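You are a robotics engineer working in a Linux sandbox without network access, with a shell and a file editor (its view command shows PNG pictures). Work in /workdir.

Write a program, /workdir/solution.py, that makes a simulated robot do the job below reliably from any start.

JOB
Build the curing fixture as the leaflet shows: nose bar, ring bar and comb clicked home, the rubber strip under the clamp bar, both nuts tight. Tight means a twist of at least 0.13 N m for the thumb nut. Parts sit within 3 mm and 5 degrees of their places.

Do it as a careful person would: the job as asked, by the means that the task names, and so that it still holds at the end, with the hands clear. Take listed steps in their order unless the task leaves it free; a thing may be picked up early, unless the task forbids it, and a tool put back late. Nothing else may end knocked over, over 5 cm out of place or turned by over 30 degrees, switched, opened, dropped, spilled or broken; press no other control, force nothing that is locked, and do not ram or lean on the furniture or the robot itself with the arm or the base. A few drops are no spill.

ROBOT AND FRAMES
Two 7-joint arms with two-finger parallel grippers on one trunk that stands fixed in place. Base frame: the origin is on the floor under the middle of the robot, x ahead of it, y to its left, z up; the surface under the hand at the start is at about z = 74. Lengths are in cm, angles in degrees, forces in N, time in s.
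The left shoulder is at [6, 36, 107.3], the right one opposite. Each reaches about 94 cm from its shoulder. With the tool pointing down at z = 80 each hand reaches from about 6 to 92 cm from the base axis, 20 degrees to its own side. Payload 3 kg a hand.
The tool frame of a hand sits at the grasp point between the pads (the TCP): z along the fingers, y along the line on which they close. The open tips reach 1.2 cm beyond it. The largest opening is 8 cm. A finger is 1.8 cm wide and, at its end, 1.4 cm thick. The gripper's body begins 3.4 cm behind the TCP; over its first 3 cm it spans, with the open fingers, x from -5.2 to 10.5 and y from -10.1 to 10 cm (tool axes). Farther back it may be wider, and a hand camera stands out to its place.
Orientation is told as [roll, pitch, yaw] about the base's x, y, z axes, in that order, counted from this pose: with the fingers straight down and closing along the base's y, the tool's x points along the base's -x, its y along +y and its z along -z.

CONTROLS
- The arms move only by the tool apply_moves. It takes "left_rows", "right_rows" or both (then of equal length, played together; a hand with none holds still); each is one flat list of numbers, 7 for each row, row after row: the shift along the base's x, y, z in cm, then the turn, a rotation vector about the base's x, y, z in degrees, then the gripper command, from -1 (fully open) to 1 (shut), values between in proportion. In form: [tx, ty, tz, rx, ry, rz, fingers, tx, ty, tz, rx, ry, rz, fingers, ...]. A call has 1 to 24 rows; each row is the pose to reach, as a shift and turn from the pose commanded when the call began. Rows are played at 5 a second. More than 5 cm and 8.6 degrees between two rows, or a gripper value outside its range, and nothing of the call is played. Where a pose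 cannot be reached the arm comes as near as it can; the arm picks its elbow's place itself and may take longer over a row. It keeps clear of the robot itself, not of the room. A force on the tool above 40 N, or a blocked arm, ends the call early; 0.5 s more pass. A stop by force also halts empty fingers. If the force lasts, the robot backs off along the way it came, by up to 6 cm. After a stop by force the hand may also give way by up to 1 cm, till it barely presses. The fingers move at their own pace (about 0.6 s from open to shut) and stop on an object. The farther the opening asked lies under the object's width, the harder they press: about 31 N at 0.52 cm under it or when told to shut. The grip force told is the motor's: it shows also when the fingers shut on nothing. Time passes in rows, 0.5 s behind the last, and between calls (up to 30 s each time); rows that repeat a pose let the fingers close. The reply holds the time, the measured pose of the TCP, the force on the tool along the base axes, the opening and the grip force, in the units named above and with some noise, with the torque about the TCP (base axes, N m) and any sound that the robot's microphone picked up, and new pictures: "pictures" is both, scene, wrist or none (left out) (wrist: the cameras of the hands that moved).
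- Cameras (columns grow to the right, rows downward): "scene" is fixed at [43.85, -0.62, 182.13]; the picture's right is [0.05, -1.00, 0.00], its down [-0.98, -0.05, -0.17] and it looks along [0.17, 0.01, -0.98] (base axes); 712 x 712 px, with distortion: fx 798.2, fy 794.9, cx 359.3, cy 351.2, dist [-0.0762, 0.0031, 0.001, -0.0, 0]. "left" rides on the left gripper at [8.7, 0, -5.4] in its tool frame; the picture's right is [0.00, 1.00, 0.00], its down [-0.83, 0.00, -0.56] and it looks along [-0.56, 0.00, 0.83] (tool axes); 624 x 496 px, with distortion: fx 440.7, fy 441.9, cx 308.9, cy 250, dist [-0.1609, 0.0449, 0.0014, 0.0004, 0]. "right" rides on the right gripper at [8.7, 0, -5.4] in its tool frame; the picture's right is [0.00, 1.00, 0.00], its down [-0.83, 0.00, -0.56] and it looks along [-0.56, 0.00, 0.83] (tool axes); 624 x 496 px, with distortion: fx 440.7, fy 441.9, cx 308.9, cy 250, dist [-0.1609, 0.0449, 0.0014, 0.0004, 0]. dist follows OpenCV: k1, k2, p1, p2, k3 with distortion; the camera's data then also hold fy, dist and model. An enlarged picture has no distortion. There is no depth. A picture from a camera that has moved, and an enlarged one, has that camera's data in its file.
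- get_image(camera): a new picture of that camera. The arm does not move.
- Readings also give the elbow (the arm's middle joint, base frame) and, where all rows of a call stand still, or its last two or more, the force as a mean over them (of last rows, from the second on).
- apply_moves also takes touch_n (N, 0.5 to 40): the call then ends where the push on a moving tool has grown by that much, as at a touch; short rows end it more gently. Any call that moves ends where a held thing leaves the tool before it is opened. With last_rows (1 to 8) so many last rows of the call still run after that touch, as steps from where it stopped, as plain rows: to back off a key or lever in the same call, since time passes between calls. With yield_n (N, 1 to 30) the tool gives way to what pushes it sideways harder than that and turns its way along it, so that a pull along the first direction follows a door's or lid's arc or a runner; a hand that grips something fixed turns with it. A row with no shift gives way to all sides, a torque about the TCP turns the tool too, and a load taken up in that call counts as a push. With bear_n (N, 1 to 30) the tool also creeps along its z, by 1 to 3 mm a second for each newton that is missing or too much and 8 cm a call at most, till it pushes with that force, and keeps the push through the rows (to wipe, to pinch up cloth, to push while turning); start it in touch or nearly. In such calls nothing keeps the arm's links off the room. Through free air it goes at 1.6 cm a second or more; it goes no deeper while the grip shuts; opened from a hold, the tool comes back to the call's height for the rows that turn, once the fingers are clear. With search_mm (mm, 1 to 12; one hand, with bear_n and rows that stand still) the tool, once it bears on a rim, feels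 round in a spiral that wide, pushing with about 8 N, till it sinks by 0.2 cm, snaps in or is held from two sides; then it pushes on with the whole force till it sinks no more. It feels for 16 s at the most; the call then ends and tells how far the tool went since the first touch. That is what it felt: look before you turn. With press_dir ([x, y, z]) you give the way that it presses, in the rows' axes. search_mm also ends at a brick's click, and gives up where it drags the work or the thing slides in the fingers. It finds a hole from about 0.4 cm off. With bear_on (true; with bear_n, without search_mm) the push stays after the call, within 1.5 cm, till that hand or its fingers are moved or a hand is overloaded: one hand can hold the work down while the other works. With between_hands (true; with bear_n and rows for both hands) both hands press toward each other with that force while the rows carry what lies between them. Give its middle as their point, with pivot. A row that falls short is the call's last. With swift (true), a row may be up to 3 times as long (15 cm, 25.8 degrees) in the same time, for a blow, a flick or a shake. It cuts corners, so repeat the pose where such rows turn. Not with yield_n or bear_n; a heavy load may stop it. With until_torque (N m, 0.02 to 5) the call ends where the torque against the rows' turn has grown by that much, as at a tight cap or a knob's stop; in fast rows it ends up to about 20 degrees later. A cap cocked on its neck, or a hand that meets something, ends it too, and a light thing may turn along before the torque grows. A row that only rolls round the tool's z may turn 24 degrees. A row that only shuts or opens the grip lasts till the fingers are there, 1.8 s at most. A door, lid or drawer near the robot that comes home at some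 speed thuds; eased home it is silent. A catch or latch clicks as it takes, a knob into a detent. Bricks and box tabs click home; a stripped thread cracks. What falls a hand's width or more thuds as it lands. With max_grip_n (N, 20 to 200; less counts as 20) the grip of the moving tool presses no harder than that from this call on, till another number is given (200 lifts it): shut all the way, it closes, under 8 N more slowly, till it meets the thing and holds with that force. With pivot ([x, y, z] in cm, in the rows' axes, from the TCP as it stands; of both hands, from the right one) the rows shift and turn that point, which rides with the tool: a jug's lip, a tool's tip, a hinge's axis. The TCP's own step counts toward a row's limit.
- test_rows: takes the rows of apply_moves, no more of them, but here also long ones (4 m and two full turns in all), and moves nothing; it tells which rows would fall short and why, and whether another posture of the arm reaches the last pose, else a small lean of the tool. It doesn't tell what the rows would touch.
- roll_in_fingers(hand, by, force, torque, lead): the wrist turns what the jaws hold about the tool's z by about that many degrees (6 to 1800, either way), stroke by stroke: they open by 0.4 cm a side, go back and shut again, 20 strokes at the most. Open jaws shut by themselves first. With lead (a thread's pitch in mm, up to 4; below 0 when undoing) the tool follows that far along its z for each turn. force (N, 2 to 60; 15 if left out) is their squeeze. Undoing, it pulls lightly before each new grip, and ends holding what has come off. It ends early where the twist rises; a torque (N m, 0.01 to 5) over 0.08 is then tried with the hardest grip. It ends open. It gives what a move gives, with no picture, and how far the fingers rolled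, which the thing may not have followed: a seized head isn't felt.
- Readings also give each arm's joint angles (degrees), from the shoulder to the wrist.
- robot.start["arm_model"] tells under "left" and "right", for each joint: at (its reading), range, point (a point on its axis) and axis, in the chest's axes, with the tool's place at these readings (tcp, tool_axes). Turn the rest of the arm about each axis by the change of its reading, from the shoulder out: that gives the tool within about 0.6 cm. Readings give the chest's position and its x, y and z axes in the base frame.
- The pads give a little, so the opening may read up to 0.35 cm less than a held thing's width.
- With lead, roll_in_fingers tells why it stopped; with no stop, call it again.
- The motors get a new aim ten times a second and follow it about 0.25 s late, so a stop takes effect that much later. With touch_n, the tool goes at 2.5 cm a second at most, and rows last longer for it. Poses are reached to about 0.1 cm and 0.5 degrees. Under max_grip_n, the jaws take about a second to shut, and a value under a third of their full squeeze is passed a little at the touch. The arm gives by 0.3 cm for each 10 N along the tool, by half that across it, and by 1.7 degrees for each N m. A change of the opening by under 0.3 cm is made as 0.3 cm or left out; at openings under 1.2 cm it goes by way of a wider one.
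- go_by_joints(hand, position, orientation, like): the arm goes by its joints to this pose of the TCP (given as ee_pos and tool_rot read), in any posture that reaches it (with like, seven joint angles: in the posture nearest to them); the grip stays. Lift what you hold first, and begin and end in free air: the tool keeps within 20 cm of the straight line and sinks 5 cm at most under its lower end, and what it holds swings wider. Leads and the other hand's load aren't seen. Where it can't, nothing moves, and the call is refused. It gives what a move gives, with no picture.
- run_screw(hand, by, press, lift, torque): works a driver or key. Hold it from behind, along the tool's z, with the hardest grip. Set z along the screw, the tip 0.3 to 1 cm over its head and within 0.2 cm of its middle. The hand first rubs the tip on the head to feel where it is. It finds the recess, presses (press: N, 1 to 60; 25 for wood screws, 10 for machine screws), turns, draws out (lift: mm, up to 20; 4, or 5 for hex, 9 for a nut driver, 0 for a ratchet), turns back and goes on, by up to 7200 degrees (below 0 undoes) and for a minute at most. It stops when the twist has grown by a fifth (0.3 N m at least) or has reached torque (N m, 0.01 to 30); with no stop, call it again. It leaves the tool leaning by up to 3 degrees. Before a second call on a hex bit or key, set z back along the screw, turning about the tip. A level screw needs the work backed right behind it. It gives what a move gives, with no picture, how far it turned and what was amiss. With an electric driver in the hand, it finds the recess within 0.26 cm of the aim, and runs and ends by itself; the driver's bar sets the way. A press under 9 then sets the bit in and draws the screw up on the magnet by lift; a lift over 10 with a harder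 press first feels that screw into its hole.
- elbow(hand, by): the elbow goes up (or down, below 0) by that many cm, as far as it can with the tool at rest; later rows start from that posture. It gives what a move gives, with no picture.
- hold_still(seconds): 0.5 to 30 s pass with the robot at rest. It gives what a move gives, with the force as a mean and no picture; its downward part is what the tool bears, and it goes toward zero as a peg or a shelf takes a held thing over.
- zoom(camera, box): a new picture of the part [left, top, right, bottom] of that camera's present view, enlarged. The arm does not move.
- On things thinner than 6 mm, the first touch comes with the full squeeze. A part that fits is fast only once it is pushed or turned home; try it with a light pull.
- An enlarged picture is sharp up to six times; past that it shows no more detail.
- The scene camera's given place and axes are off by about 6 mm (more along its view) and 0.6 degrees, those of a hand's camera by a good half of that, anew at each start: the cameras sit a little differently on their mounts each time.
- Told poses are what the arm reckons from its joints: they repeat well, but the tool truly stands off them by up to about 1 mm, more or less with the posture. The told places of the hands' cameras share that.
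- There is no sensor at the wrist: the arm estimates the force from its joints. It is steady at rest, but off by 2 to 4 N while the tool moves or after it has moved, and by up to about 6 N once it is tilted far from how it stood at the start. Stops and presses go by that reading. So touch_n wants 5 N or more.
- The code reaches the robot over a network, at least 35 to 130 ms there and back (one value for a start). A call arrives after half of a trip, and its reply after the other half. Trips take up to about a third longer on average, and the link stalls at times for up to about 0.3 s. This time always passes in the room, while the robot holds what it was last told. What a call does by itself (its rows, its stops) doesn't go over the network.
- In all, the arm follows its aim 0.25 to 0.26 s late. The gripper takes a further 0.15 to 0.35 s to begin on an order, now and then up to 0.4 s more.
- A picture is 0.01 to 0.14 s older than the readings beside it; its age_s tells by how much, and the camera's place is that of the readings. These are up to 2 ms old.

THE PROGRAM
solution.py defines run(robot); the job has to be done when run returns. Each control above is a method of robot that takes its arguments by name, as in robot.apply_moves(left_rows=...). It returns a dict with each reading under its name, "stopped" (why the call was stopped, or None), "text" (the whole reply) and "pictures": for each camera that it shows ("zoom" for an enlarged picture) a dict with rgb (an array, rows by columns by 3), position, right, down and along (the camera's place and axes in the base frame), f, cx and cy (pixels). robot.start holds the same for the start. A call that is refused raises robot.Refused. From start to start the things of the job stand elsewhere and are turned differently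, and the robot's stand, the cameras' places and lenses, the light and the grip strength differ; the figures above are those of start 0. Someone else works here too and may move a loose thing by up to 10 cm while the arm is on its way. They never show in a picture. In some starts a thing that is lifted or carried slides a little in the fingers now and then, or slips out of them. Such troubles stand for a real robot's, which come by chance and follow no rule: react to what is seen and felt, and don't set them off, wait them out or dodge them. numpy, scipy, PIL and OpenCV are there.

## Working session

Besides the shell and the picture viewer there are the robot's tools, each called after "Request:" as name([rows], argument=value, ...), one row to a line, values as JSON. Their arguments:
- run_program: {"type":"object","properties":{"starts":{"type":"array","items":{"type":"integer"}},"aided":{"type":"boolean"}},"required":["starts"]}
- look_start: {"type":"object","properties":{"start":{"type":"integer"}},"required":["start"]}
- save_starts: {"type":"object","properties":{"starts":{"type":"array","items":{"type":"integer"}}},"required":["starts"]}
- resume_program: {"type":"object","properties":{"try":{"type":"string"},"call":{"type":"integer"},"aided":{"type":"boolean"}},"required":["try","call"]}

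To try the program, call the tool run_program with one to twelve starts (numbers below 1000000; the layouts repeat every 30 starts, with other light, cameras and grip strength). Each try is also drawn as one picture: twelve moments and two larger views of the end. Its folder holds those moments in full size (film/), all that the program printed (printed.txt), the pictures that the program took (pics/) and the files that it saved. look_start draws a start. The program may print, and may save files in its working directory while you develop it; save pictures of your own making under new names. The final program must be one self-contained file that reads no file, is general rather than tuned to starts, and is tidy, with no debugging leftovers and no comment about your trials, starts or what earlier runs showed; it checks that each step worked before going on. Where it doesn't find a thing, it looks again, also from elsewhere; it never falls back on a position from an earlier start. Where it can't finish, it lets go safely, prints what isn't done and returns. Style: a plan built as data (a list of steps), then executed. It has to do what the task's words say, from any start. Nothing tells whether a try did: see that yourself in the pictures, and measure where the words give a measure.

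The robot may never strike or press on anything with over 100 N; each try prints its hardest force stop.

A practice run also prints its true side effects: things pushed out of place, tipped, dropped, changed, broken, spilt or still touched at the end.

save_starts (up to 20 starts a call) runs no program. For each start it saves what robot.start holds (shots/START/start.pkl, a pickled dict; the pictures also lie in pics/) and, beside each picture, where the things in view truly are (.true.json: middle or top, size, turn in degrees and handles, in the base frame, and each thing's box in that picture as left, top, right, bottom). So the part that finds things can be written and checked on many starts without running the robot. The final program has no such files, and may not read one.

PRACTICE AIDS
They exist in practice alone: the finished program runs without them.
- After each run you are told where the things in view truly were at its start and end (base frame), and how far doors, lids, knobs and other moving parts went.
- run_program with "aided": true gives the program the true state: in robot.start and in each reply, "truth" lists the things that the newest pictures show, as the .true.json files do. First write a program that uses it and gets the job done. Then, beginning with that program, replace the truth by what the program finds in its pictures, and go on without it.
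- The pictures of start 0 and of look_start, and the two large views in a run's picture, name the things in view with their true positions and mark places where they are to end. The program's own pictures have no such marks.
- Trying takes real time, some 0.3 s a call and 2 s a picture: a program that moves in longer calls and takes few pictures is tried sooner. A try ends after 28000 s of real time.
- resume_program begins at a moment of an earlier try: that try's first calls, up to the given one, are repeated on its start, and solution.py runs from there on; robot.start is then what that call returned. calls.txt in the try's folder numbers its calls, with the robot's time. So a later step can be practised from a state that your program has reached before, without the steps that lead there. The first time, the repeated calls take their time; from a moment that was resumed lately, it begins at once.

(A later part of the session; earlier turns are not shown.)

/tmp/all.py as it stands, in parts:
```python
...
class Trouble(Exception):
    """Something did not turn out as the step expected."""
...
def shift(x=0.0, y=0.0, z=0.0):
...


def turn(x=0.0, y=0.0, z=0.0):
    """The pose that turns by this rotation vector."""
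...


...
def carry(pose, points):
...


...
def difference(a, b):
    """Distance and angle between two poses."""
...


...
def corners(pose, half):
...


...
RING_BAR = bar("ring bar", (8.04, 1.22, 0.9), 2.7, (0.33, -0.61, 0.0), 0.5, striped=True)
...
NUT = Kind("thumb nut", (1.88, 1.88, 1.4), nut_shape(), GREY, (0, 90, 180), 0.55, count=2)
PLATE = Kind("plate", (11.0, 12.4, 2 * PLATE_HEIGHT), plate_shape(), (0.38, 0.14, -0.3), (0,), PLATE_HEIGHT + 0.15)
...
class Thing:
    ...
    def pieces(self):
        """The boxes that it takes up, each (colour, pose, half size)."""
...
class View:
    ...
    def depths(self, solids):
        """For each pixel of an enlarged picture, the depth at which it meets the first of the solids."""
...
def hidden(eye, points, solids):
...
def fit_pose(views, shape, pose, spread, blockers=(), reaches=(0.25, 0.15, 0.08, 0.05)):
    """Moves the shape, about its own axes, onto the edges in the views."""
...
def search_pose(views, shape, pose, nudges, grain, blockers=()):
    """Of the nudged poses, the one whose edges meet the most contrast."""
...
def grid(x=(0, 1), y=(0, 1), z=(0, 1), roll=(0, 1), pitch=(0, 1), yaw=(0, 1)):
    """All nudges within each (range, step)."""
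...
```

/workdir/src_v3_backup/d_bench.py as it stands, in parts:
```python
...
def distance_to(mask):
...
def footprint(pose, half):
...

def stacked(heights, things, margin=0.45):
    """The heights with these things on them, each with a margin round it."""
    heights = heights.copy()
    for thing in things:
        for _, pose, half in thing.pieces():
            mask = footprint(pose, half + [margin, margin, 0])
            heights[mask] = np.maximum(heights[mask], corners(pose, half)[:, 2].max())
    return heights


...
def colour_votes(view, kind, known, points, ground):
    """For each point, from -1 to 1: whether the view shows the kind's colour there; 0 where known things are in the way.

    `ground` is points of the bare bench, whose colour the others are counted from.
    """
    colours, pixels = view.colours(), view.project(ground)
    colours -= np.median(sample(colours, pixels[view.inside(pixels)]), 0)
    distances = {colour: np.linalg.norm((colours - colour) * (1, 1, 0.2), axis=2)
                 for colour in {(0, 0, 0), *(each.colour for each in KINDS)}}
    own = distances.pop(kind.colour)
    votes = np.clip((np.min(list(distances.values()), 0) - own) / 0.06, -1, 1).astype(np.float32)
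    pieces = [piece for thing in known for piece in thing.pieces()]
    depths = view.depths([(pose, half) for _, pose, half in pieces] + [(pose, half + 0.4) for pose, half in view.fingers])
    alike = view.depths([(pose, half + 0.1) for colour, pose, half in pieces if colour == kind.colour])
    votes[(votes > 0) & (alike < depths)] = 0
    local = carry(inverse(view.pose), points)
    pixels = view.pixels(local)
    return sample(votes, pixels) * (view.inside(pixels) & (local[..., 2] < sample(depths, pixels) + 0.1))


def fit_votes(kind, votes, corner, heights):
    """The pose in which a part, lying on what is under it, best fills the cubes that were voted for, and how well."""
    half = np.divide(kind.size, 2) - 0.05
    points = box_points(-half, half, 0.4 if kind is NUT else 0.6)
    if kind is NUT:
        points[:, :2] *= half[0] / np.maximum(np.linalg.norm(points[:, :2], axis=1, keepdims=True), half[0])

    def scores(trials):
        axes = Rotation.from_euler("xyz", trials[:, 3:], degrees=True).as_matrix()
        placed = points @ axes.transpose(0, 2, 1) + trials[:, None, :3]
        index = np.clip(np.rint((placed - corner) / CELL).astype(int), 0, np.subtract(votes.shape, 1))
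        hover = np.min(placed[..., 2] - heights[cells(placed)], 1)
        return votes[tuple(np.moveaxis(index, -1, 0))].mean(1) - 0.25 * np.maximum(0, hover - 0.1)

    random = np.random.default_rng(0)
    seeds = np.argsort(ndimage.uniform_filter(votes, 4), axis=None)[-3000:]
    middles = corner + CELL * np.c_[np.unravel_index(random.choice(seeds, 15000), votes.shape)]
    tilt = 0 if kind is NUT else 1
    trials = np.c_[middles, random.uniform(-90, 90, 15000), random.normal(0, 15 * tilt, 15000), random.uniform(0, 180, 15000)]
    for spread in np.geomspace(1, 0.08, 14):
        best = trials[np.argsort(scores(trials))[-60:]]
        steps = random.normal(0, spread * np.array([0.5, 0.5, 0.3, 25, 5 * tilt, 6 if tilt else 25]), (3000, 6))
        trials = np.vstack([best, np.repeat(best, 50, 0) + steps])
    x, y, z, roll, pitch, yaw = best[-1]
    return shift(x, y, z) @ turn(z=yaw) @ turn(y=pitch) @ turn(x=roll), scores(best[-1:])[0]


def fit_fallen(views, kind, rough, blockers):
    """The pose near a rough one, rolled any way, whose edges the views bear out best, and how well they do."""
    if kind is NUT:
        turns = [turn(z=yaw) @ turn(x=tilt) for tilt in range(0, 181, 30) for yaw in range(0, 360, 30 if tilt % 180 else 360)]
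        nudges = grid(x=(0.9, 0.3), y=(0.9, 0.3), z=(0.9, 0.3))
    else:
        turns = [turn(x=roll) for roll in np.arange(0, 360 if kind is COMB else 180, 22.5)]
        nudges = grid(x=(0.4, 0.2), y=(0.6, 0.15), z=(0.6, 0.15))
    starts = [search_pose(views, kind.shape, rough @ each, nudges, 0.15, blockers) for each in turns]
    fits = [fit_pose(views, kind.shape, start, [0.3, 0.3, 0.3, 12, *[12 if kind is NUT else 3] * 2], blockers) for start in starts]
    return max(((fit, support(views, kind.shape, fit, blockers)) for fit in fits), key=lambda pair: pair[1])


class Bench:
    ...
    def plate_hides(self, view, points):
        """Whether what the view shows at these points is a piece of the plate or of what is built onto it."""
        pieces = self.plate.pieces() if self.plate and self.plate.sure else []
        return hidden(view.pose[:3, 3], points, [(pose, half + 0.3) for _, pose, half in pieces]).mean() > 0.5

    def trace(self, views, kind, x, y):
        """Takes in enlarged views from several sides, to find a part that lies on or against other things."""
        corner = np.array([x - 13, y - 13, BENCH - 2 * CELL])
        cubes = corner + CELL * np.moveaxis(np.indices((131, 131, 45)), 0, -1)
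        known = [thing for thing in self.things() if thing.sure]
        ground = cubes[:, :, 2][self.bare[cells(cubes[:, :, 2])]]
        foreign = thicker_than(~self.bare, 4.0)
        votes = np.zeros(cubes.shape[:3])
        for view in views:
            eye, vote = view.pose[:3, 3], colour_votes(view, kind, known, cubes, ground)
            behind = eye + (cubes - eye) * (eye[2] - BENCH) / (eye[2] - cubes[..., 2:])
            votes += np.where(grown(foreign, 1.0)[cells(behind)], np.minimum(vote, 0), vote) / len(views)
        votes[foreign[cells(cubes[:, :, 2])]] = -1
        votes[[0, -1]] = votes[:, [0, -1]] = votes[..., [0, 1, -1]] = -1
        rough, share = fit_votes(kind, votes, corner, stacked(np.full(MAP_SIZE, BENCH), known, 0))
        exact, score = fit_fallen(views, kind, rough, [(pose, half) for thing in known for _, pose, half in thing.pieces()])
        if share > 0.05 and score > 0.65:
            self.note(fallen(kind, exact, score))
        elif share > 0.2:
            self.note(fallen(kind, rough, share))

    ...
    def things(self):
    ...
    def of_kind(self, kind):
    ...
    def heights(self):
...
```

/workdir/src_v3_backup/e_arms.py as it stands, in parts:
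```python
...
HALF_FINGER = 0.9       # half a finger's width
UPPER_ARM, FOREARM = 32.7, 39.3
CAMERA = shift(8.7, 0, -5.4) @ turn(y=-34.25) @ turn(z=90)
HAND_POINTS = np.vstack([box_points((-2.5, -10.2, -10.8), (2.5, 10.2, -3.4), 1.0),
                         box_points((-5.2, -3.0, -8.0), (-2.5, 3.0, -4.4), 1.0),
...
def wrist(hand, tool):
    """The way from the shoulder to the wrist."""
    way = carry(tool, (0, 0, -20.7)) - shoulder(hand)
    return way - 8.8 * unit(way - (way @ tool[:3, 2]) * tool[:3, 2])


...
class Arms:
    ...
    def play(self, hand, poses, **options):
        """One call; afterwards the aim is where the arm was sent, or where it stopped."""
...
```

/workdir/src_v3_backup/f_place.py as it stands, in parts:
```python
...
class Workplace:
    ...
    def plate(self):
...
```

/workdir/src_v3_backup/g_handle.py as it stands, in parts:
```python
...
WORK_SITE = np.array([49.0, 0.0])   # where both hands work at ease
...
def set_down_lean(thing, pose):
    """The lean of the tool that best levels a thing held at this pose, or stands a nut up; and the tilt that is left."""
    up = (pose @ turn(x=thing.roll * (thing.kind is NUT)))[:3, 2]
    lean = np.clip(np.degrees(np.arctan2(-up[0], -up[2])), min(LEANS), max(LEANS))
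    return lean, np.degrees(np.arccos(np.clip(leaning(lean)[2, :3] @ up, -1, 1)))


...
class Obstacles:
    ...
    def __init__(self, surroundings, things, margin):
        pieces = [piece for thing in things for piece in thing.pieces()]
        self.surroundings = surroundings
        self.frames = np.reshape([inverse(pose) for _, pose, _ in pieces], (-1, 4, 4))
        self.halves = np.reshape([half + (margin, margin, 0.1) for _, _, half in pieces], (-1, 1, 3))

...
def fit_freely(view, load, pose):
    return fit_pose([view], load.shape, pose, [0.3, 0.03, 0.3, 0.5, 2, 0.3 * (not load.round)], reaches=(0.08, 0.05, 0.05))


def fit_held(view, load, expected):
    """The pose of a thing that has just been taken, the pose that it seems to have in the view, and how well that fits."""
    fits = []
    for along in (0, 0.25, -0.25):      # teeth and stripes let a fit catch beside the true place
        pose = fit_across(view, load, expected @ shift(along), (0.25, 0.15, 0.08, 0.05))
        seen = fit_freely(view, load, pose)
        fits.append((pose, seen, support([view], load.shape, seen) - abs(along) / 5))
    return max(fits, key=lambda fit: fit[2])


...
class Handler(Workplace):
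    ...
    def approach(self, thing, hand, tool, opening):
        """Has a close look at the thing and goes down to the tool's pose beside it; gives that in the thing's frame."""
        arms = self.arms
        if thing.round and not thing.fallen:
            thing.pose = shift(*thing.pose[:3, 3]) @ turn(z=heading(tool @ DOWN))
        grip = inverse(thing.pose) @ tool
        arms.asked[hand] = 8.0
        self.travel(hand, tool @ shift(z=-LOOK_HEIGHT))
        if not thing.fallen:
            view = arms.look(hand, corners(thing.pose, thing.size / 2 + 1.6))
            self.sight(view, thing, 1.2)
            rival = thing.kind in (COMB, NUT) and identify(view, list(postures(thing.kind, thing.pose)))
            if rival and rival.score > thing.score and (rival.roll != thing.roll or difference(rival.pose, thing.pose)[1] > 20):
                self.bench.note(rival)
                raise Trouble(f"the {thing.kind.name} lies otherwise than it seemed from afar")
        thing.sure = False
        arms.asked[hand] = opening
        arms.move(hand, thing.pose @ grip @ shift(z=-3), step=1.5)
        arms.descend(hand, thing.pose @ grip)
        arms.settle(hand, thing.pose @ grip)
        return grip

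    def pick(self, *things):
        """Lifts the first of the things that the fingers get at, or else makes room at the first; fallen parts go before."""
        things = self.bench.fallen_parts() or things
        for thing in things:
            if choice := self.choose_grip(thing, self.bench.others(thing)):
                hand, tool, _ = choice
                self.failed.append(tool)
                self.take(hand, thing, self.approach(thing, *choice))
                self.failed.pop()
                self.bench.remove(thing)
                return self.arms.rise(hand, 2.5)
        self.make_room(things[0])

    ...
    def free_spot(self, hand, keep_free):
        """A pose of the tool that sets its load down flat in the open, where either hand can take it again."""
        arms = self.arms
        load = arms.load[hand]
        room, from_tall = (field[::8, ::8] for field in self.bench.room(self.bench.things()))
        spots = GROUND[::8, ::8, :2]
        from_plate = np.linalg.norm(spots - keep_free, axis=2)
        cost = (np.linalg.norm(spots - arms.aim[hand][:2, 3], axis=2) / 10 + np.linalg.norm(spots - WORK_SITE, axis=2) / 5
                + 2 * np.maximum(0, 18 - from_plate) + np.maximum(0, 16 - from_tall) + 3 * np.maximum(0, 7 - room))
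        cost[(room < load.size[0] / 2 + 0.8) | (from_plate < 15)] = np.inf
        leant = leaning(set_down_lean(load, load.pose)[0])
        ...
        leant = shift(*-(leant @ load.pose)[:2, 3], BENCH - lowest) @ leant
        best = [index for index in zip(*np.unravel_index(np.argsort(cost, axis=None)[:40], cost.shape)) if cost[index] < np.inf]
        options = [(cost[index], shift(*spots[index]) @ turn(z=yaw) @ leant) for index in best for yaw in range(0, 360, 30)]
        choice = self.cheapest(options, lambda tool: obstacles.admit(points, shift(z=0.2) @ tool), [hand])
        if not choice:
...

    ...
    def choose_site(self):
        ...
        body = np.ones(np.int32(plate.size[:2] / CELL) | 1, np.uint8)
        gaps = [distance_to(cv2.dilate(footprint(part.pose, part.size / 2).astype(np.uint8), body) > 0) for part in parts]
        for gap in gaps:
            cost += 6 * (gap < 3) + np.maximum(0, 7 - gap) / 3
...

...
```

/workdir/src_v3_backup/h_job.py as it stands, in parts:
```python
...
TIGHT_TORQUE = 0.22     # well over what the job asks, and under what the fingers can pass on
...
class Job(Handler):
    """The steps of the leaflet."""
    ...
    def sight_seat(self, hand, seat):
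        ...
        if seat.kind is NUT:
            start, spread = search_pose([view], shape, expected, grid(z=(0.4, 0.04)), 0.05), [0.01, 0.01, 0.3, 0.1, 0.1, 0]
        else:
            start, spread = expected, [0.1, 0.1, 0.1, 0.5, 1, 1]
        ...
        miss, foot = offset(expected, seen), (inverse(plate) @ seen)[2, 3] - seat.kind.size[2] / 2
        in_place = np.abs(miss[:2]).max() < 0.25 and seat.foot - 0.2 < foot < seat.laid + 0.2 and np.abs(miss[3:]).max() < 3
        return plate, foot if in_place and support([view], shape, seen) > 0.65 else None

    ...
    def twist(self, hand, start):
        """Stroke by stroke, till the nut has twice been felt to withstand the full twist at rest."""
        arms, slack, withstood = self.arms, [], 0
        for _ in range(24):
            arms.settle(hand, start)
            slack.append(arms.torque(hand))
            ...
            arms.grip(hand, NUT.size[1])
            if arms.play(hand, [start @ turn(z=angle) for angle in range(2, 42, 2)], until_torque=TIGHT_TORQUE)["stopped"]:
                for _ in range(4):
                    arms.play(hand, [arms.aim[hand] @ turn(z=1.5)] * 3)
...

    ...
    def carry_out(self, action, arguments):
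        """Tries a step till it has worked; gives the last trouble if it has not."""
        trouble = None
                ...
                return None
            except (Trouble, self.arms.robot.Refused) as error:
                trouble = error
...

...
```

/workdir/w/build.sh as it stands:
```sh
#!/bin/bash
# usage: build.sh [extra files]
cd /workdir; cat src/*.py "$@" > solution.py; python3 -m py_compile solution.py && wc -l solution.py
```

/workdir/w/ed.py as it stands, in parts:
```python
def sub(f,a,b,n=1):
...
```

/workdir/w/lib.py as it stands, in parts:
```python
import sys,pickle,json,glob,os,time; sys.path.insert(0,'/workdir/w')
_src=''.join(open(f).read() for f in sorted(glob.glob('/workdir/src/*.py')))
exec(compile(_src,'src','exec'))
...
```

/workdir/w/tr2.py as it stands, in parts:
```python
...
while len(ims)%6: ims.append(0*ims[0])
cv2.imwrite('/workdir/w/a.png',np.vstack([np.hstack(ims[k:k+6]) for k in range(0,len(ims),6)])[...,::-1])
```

```bash
cd /workdir; cat w/ed.py; cat > /tmp/e1.py <<'EOF'
import sys; sys.path.insert(0,'/workdir/w')
from ed import *
def rep(f,a,b):
    p='/workdir/src/'+f; s=open(p).read(); assert s.count(a)==1,(f,s.count(a),a); open(p,'w').write(s.replace(a,b))
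D='d_bench.py'; E='e_arms.py'; G='g_handle.py'; H='h_job.py'; F='f_place.py'
rep(D,'"""For each point, from -1 to 1: whether the view shows the kind\'s colour there; 0 where known things are in the way.',
      '"""For each point, from -1 to 1: whether the view shows the kind\'s colour there; 0 behind known things.')
rep(D,'''    depths = view.depths([(pose, half) for _, pose, half in pieces] + [(pose, half + 0.4) for pose, half in view.fingers])
''','''    depths = view.depths(solids_of(known) + [(pose, half + 0.4) for pose, half in view.fingers])
''')
rep(D,'''    pieces = [piece for thing in known for piece in thing.pieces()]
''','')
rep(D,'''    alike = view.depths([(pose, half + 0.1) for colour, pose, half in pieces if colour == kind.colour])
''','''    alike = view.depths([(pose, half + 0.1) for thing in known
                         for colour, pose, half in thing.pieces() if colour == kind.colour])
''')
rep(D,'''def stacked(heights''','''def solids_of(things):
    return [(pose, half) for thing in things for _, pose, half in thing.pieces()]


def stacked(heights''')
rep(D,'''    for thing in things:
        for _, pose, half in thing.pieces():
            mask = footprint(pose, half + [margin, margin, 0])
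            heights[mask] = np.maximum(heights[mask], corners(pose, half)[:, 2].max())
''','''    for pose, half in solids_of(things):
        mask = footprint(pose, half + [margin, margin, 0])
        heights[mask] = np.maximum(heights[mask], corners(pose, half)[:, 2].max())
''')
rep(D,'[(pose, half) for thing in known for _, pose, half in thing.pieces()])','solids_of(known))')
rep(D,'''        pieces = self.plate.pieces() if self.plate and self.plate.sure else []
        return hidden(view.pose[:3, 3], points, [(pose, half + 0.3) for _, pose, half in pieces]).mean() > 0.5
''','''        solids = solids_of(plate for plate in self.of_kind(PLATE) if plate.sure)
        return hidden(view.pose[:3, 3], points, [(pose, half + 0.3) for pose, half in solids]).mean() > 0.5
''')
rep(D,'''    random = np.random.default_rng(0)
''','''    random, count = np.random.default_rng(0), 15000
''')
rep(D,'random.choice(seeds, 15000)','random.choice(seeds, count)')
rep(D,'''    trials = np.c_[middles, random.uniform(-90, 90, 15000), random.normal(0, 15 * tilt, 15000), random.uniform(0, 180, 15000)]
''','''    angles = random.uniform(-90, 90, count), random.normal(0, 15 * tilt, count), random.uniform(0, 180, count)
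    poses = np.column_stack([middles, *angles])
''')
s=open('/workdir/src/'+D).read(); s=s.replace('trials','poses'); open('/workdir/src/'+D,'w').write(s)
rep(D,'''        turns = [turn(z=yaw) @ turn(x=tilt) for tilt in range(0, 181, 30) for yaw in range(0, 360, 30 if tilt % 180 else 360)]
        nudges = grid(x=(0.9, 0.3), y=(0.9, 0.3), z=(0.9, 0.3))
''','''        turns = [turn(z=yaw) @ turn(x=tilt)
                 for tilt in range(0, 181, 30) for yaw in range(0, 360, 30 if tilt % 180 else 360)]
        nudges, spread = grid(x=(0.9, 0.3), y=(0.9, 0.3), z=(0.9, 0.3)), [0.3, 0.3, 0.3, 12, 12, 12]
''')
rep(D,'''        nudges = grid(x=(0.4, 0.2), y=(0.6, 0.15), z=(0.6, 0.15))
''','''        nudges, spread = grid(x=(0.4, 0.2), y=(0.6, 0.15), z=(0.6, 0.15)), [0.3, 0.3, 0.3, 12, 3, 3]
''')
rep(D,'[0.3, 0.3, 0.3, 12, *[12 if kind is NUT else 3] * 2]','spread')
rep(G,'''        pieces = [piece for thing in things for piece in thing.pieces()]
''','''        solids = solids_of(things)
''')
rep(G,'for _, pose, _ in pieces]','for pose, _ in solids]')
rep(G,'for _, _, half in pieces]','for _, half in solids]')
rep(G,'"""The lean of the tool that best levels a thing held at this pose, or stands a nut up; and the tilt that is left."""',
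      '"""The tool\'s lean that best levels a thing held at this pose, or stands a nut up; and the tilt that is left."""')
rep(G,'''    return fit_pose([view], load.shape, pose, [0.3, 0.03, 0.3, 0.5, 2, 0.3 * (not load.round)], reaches=(0.08, 0.05, 0.05))
''','''    """The pose that a held thing seems to have, with the play that the fingers leave it."""
    spread = [0.3, 0.03, 0.3, 0.5, 2, 0.3 * (not load.round)]
    return fit_pose([view], load.shape, pose, spread, reaches=(0.08, 0.05, 0.05))
''')
rep(G,'"""The pose of a thing that has just been taken, the pose that it seems to have in the view, and how well that fits."""',
      '"""The pose of a thing that has just been taken, the pose that it seems to have, and how well that fits."""')
rep(G,'''            if rival and rival.score > thing.score and (rival.roll != thing.roll or difference(rival.pose, thing.pose)[1] > 20):
''','''            unlike = rival and (rival.roll != thing.roll or difference(rival.pose, thing.pose)[1] > 20)
            if unlike and rival.score > thing.score:
''')
rep(G,'"""Lifts the first of the things that the fingers get at, or else makes room at the first; fallen parts go before."""',
      '"""Lifts the first of the things that the fingers get at, or else makes room; fallen parts go first."""')
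rep(G,'''        cost = (np.linalg.norm(spots - arms.aim[hand][:2, 3], axis=2) / 10 + np.linalg.norm(spots - WORK_SITE, axis=2) / 5
                + 2 * np.maximum(0, 18 - from_plate) + np.maximum(0, 16 - from_tall) + 3 * np.maximum(0, 7 - room))
''','''        cost = (from_hand / 10 + from_site / 5
                + 2 * np.maximum(0, 18 - from_plate) + np.maximum(0, 16 - from_tall) + 3 * np.maximum(0, 7 - room))
''')
rep(G,'''        from_plate = np.linalg.norm(spots - keep_free, axis=2)
''','''        from_hand, from_site, from_plate = (np.linalg.norm(spots - place, axis=2)
                                            for place in (arms.aim[hand][:2, 3], WORK_SITE, keep_free))
''')
rep(G,'''        best = [index for index in zip(*np.unravel_index(np.argsort(cost, axis=None)[:40], cost.shape)) if cost[index] < np.inf]
        options = [(cost[index], shift(*spots[index]) @ turn(z=yaw) @ leant) for index in best for yaw in range(0, 360, 30)]
''','''        best = zip(*np.unravel_index(np.argsort(cost, axis=None)[:40], cost.shape))
        options = [(cost[index], shift(*spots[index]) @ turn(z=yaw) @ leant)
                   for index in best if cost[index] < np.inf for yaw in range(0, 360, 30)]
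''')
rep(G,'''        gaps = [distance_to(cv2.dilate(footprint(part.pose, part.size / 2).astype(np.uint8), body) > 0) for part in parts]
''','''        gaps = [distance_to(cv2.dilate(np.uint8(footprint(part.pose, part.size / 2)), body) > 0) for part in parts]
''')
rep(H,'''            start, spread = search_pose([view], shape, expected, grid(z=(0.4, 0.04)), 0.05), [0.01, 0.01, 0.3, 0.1, 0.1, 0]
''','''            start = search_pose([view], shape, expected, grid(z=(0.4, 0.04)), 0.05)
            spread = [0.01, 0.01, 0.3, 0.1, 0.1, 0]
''')
rep(H,'''        in_place = np.abs(miss[:2]).max() < 0.25 and seat.foot - 0.2 < foot < seat.laid + 0.2 and np.abs(miss[3:]).max() < 3
''','''        square = np.abs(miss[:2]).max() < 0.25 and np.abs(miss[3:]).max() < 3
        in_place = square and seat.foot - 0.2 < foot < seat.laid + 0.2
''')
rep(H,'''            if arms.play(hand, [start @ turn(z=angle) for angle in range(2, 42, 2)], until_torque=TIGHT_TORQUE)["stopped"]:
''','''            if arms.play(hand, stroke, until_torque=TIGHT_TORQUE)["stopped"]:
''')
rep(H,'''        arms, slack, withstood = self.arms, [], 0
''','''        arms, slack, withstood = self.arms, [], 0
        stroke = [start @ turn(z=angle) for angle in range(2, 42, 2)]
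''')
rep(H,'except (Trouble, self.arms.robot.Refused) as error:','except (Trouble, self.arms.robot.Refused, ValueError) as error:     # the last: a picture with nothing to fit')
rep(E,'''UPPER_ARM, FOREARM = 32.7, 39.3
''','''UPPER_ARM, FOREARM = 32.7, 39.3
WRIST = (0, 0, -20.7)   # where the last joint's axis meets the wrist, in the tool's frame
''')
for f in (E,G):
    p='/workdir/src/'+f; s=open(p).read(); s=s.replace('carry(tool, (0, 0, -20.7))','carry(tool, WRIST)'); open(p,'w').write(s)
EOF
python3 /tmp/e1.py; w/build.sh; awk 'length>120{print FILENAME": "FNR": "$0}' src/*.py; grep -n "20\.7" src/*.py; diff -r src src_v3_backup | grep -c '^[<>]'
```

```text
def sub(f,a,b,n=1):
    s=open(f).read(); assert s.count(a)>=1,(f,a); assert n!=1 or s.count(a)==1,(f,a,s.count(a)); open(f,'w').write(s.replace(a,b))
def cut(f,a,b,new):
    s=open(f).read(); i=s.index(a); j=s.index(b,i) if b else len(s); open(f,'w').write(s[:i]+new+s[j:])
2070 solution.py
src/h_job.py: 239:             except (Trouble, self.arms.robot.Refused, ValueError) as error:     # the last: a picture with nothing to fit
src/e_arms.py:8:WRIST = (0, 0, -20.7)   # where the last joint's axis meets the wrist, in the tool's frame
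100
```

```bash
cd /workdir; python3 - <<'EOF'
import sys; sys.path.insert(0,'w')
from ed import *
sub('src/h_job.py','except (Trouble, self.arms.robot.Refused, ValueError) as error:     # the last: a picture with nothing to fit','except (Trouble, self.arms.robot.Refused, ValueError) as error:')
sub('src/h_job.py','''"""Tries a step till it has worked; gives the last trouble if it has not."""''','''"""Tries a step till it has worked, and else gives its last trouble; a fit to nothing raises ValueError."""''')
EOF
cat > w/giveup.py <<'EOF'

# ---- development only: the giving-up path, with a part in the hand
ATTEMPTS = 2
_lower = Job.lower
def _failing(self, hand, goal, mouth):
    if self.arms.load[hand].kind is RING_BAR:
        raise Trouble("made to fail")
    _lower(self, hand, goal, mouth)
Job.lower = _failing
EOF
w/build.sh w/giveup.py; awk 'length>120{print FILENAME": "FNR": "$0}' src/*.py
```

```text
2079 solution.py
```

Request:
run_program(starts=[211])

```text
start 211: the program ran to its end; ended at 224 s after 129 calls; force stops 0; side effects: none; picture: runs/045_start211/film.png
truly, at the start (base frame, cm): fixture plate middle [50.5, -3.4, 76.6], turned -170.0 degrees; rubber strip middle [55.1, 11.7, 74.4], turned -110.0 degrees; clamp bar middle [62.2, 30.2, 74.4], turned -60.0 degrees; slotted nose bar middle [40.4, -17.4, 74.4], turned 145.0 degrees; brass ring bar middle [66.8, 21.8, 74.4], turned -177.0 degrees; cord comb middle [57.5, -23.4, 74.5], turned -135.0 degrees; thumb nut middle [64.2, 4.0, 74.7], turned -137.0 degrees; thumb nut middle [62.4, -0.4, 74.7], turned 53.0 degrees; blue connector middle [59.0, 43.0, 77.2], turned -90.0 degrees; beige connector middle [59.0, 46.2, 77.2], turned -90.0 degrees; blue connector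 middle [59.0, 49.4, 77.2], turned -90.0 degrees; teal connector middle [59.0, 52.6, 77.2], turned -90.0 degrees; connector rack middle [59.0, 51.0, 74.8], turned -90.0 degrees; beige connector middle [59.0, 55.8, 77.2], turned -90.0 degrees; holder knob middle [68.5, 55.0, 75.4], turned -90.0 degrees; leaflet middle [85.1, -1.2, 87.3], turned -84.0 degrees
truly, at the end (base frame, cm): fixture plate middle [50.5, -3.4, 76.6], turned -170.0 degrees; rubber strip middle [55.1, 11.7, 74.4], turned -110.0 degrees; clamp bar middle [62.2, 30.2, 74.4], turned -60.0 degrees; slotted nose bar middle [51.3, -8.1, 77.2], turned 9.0 degrees; brass ring bar middle [47.7, 17.4, 74.4], turned 120.0 degrees; cord comb middle [57.5, -23.4, 74.5], turned -135.0 degrees; thumb nut middle [64.2, 4.0, 74.7], turned -137.0 degrees; thumb nut middle [62.4, -0.4, 74.7], turned 53.0 degrees; blue connector middle [59.0, 43.0, 77.2], turned -90.0 degrees; beige connector middle [59.0, 46.2, 77.2], turned -90.0 degrees; connector rack middle [59.0, 51.0, 74.8], turned -90.0 degrees
find the plate and the parts
stand the plate where both hands reach it
check the left camera against the plate
check the right camera against the plate
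lay the nose bar on its pins
click the nose bar home
lay the ring bar on its pins
  made to fail
  made to fail
Stopped: made to fail. Not done: lay the ring bar on its pins; click the ring bar home; stand the comb in its pocket; click the comb home; lay the rubber strip over the studs; lay the clamp bar on the strip; set the first nut on its stud; run the first nut down; set the second nut on its stud; run the second nut down; tighten the first nut; tighten the second nut; try the first nut again; make sure that all catches still hold; take the hands clear
```

```bash
cd /workdir; w/build.sh; grep -n -i "development\|debug\|open(\|pickle\|truth" solution.py; md5sum solution.py; cp solution.py w/solution_v4.py
```

```text
2070 solution.py
2158c3f7f6751f38835a358d9ea78f98  solution.py
```

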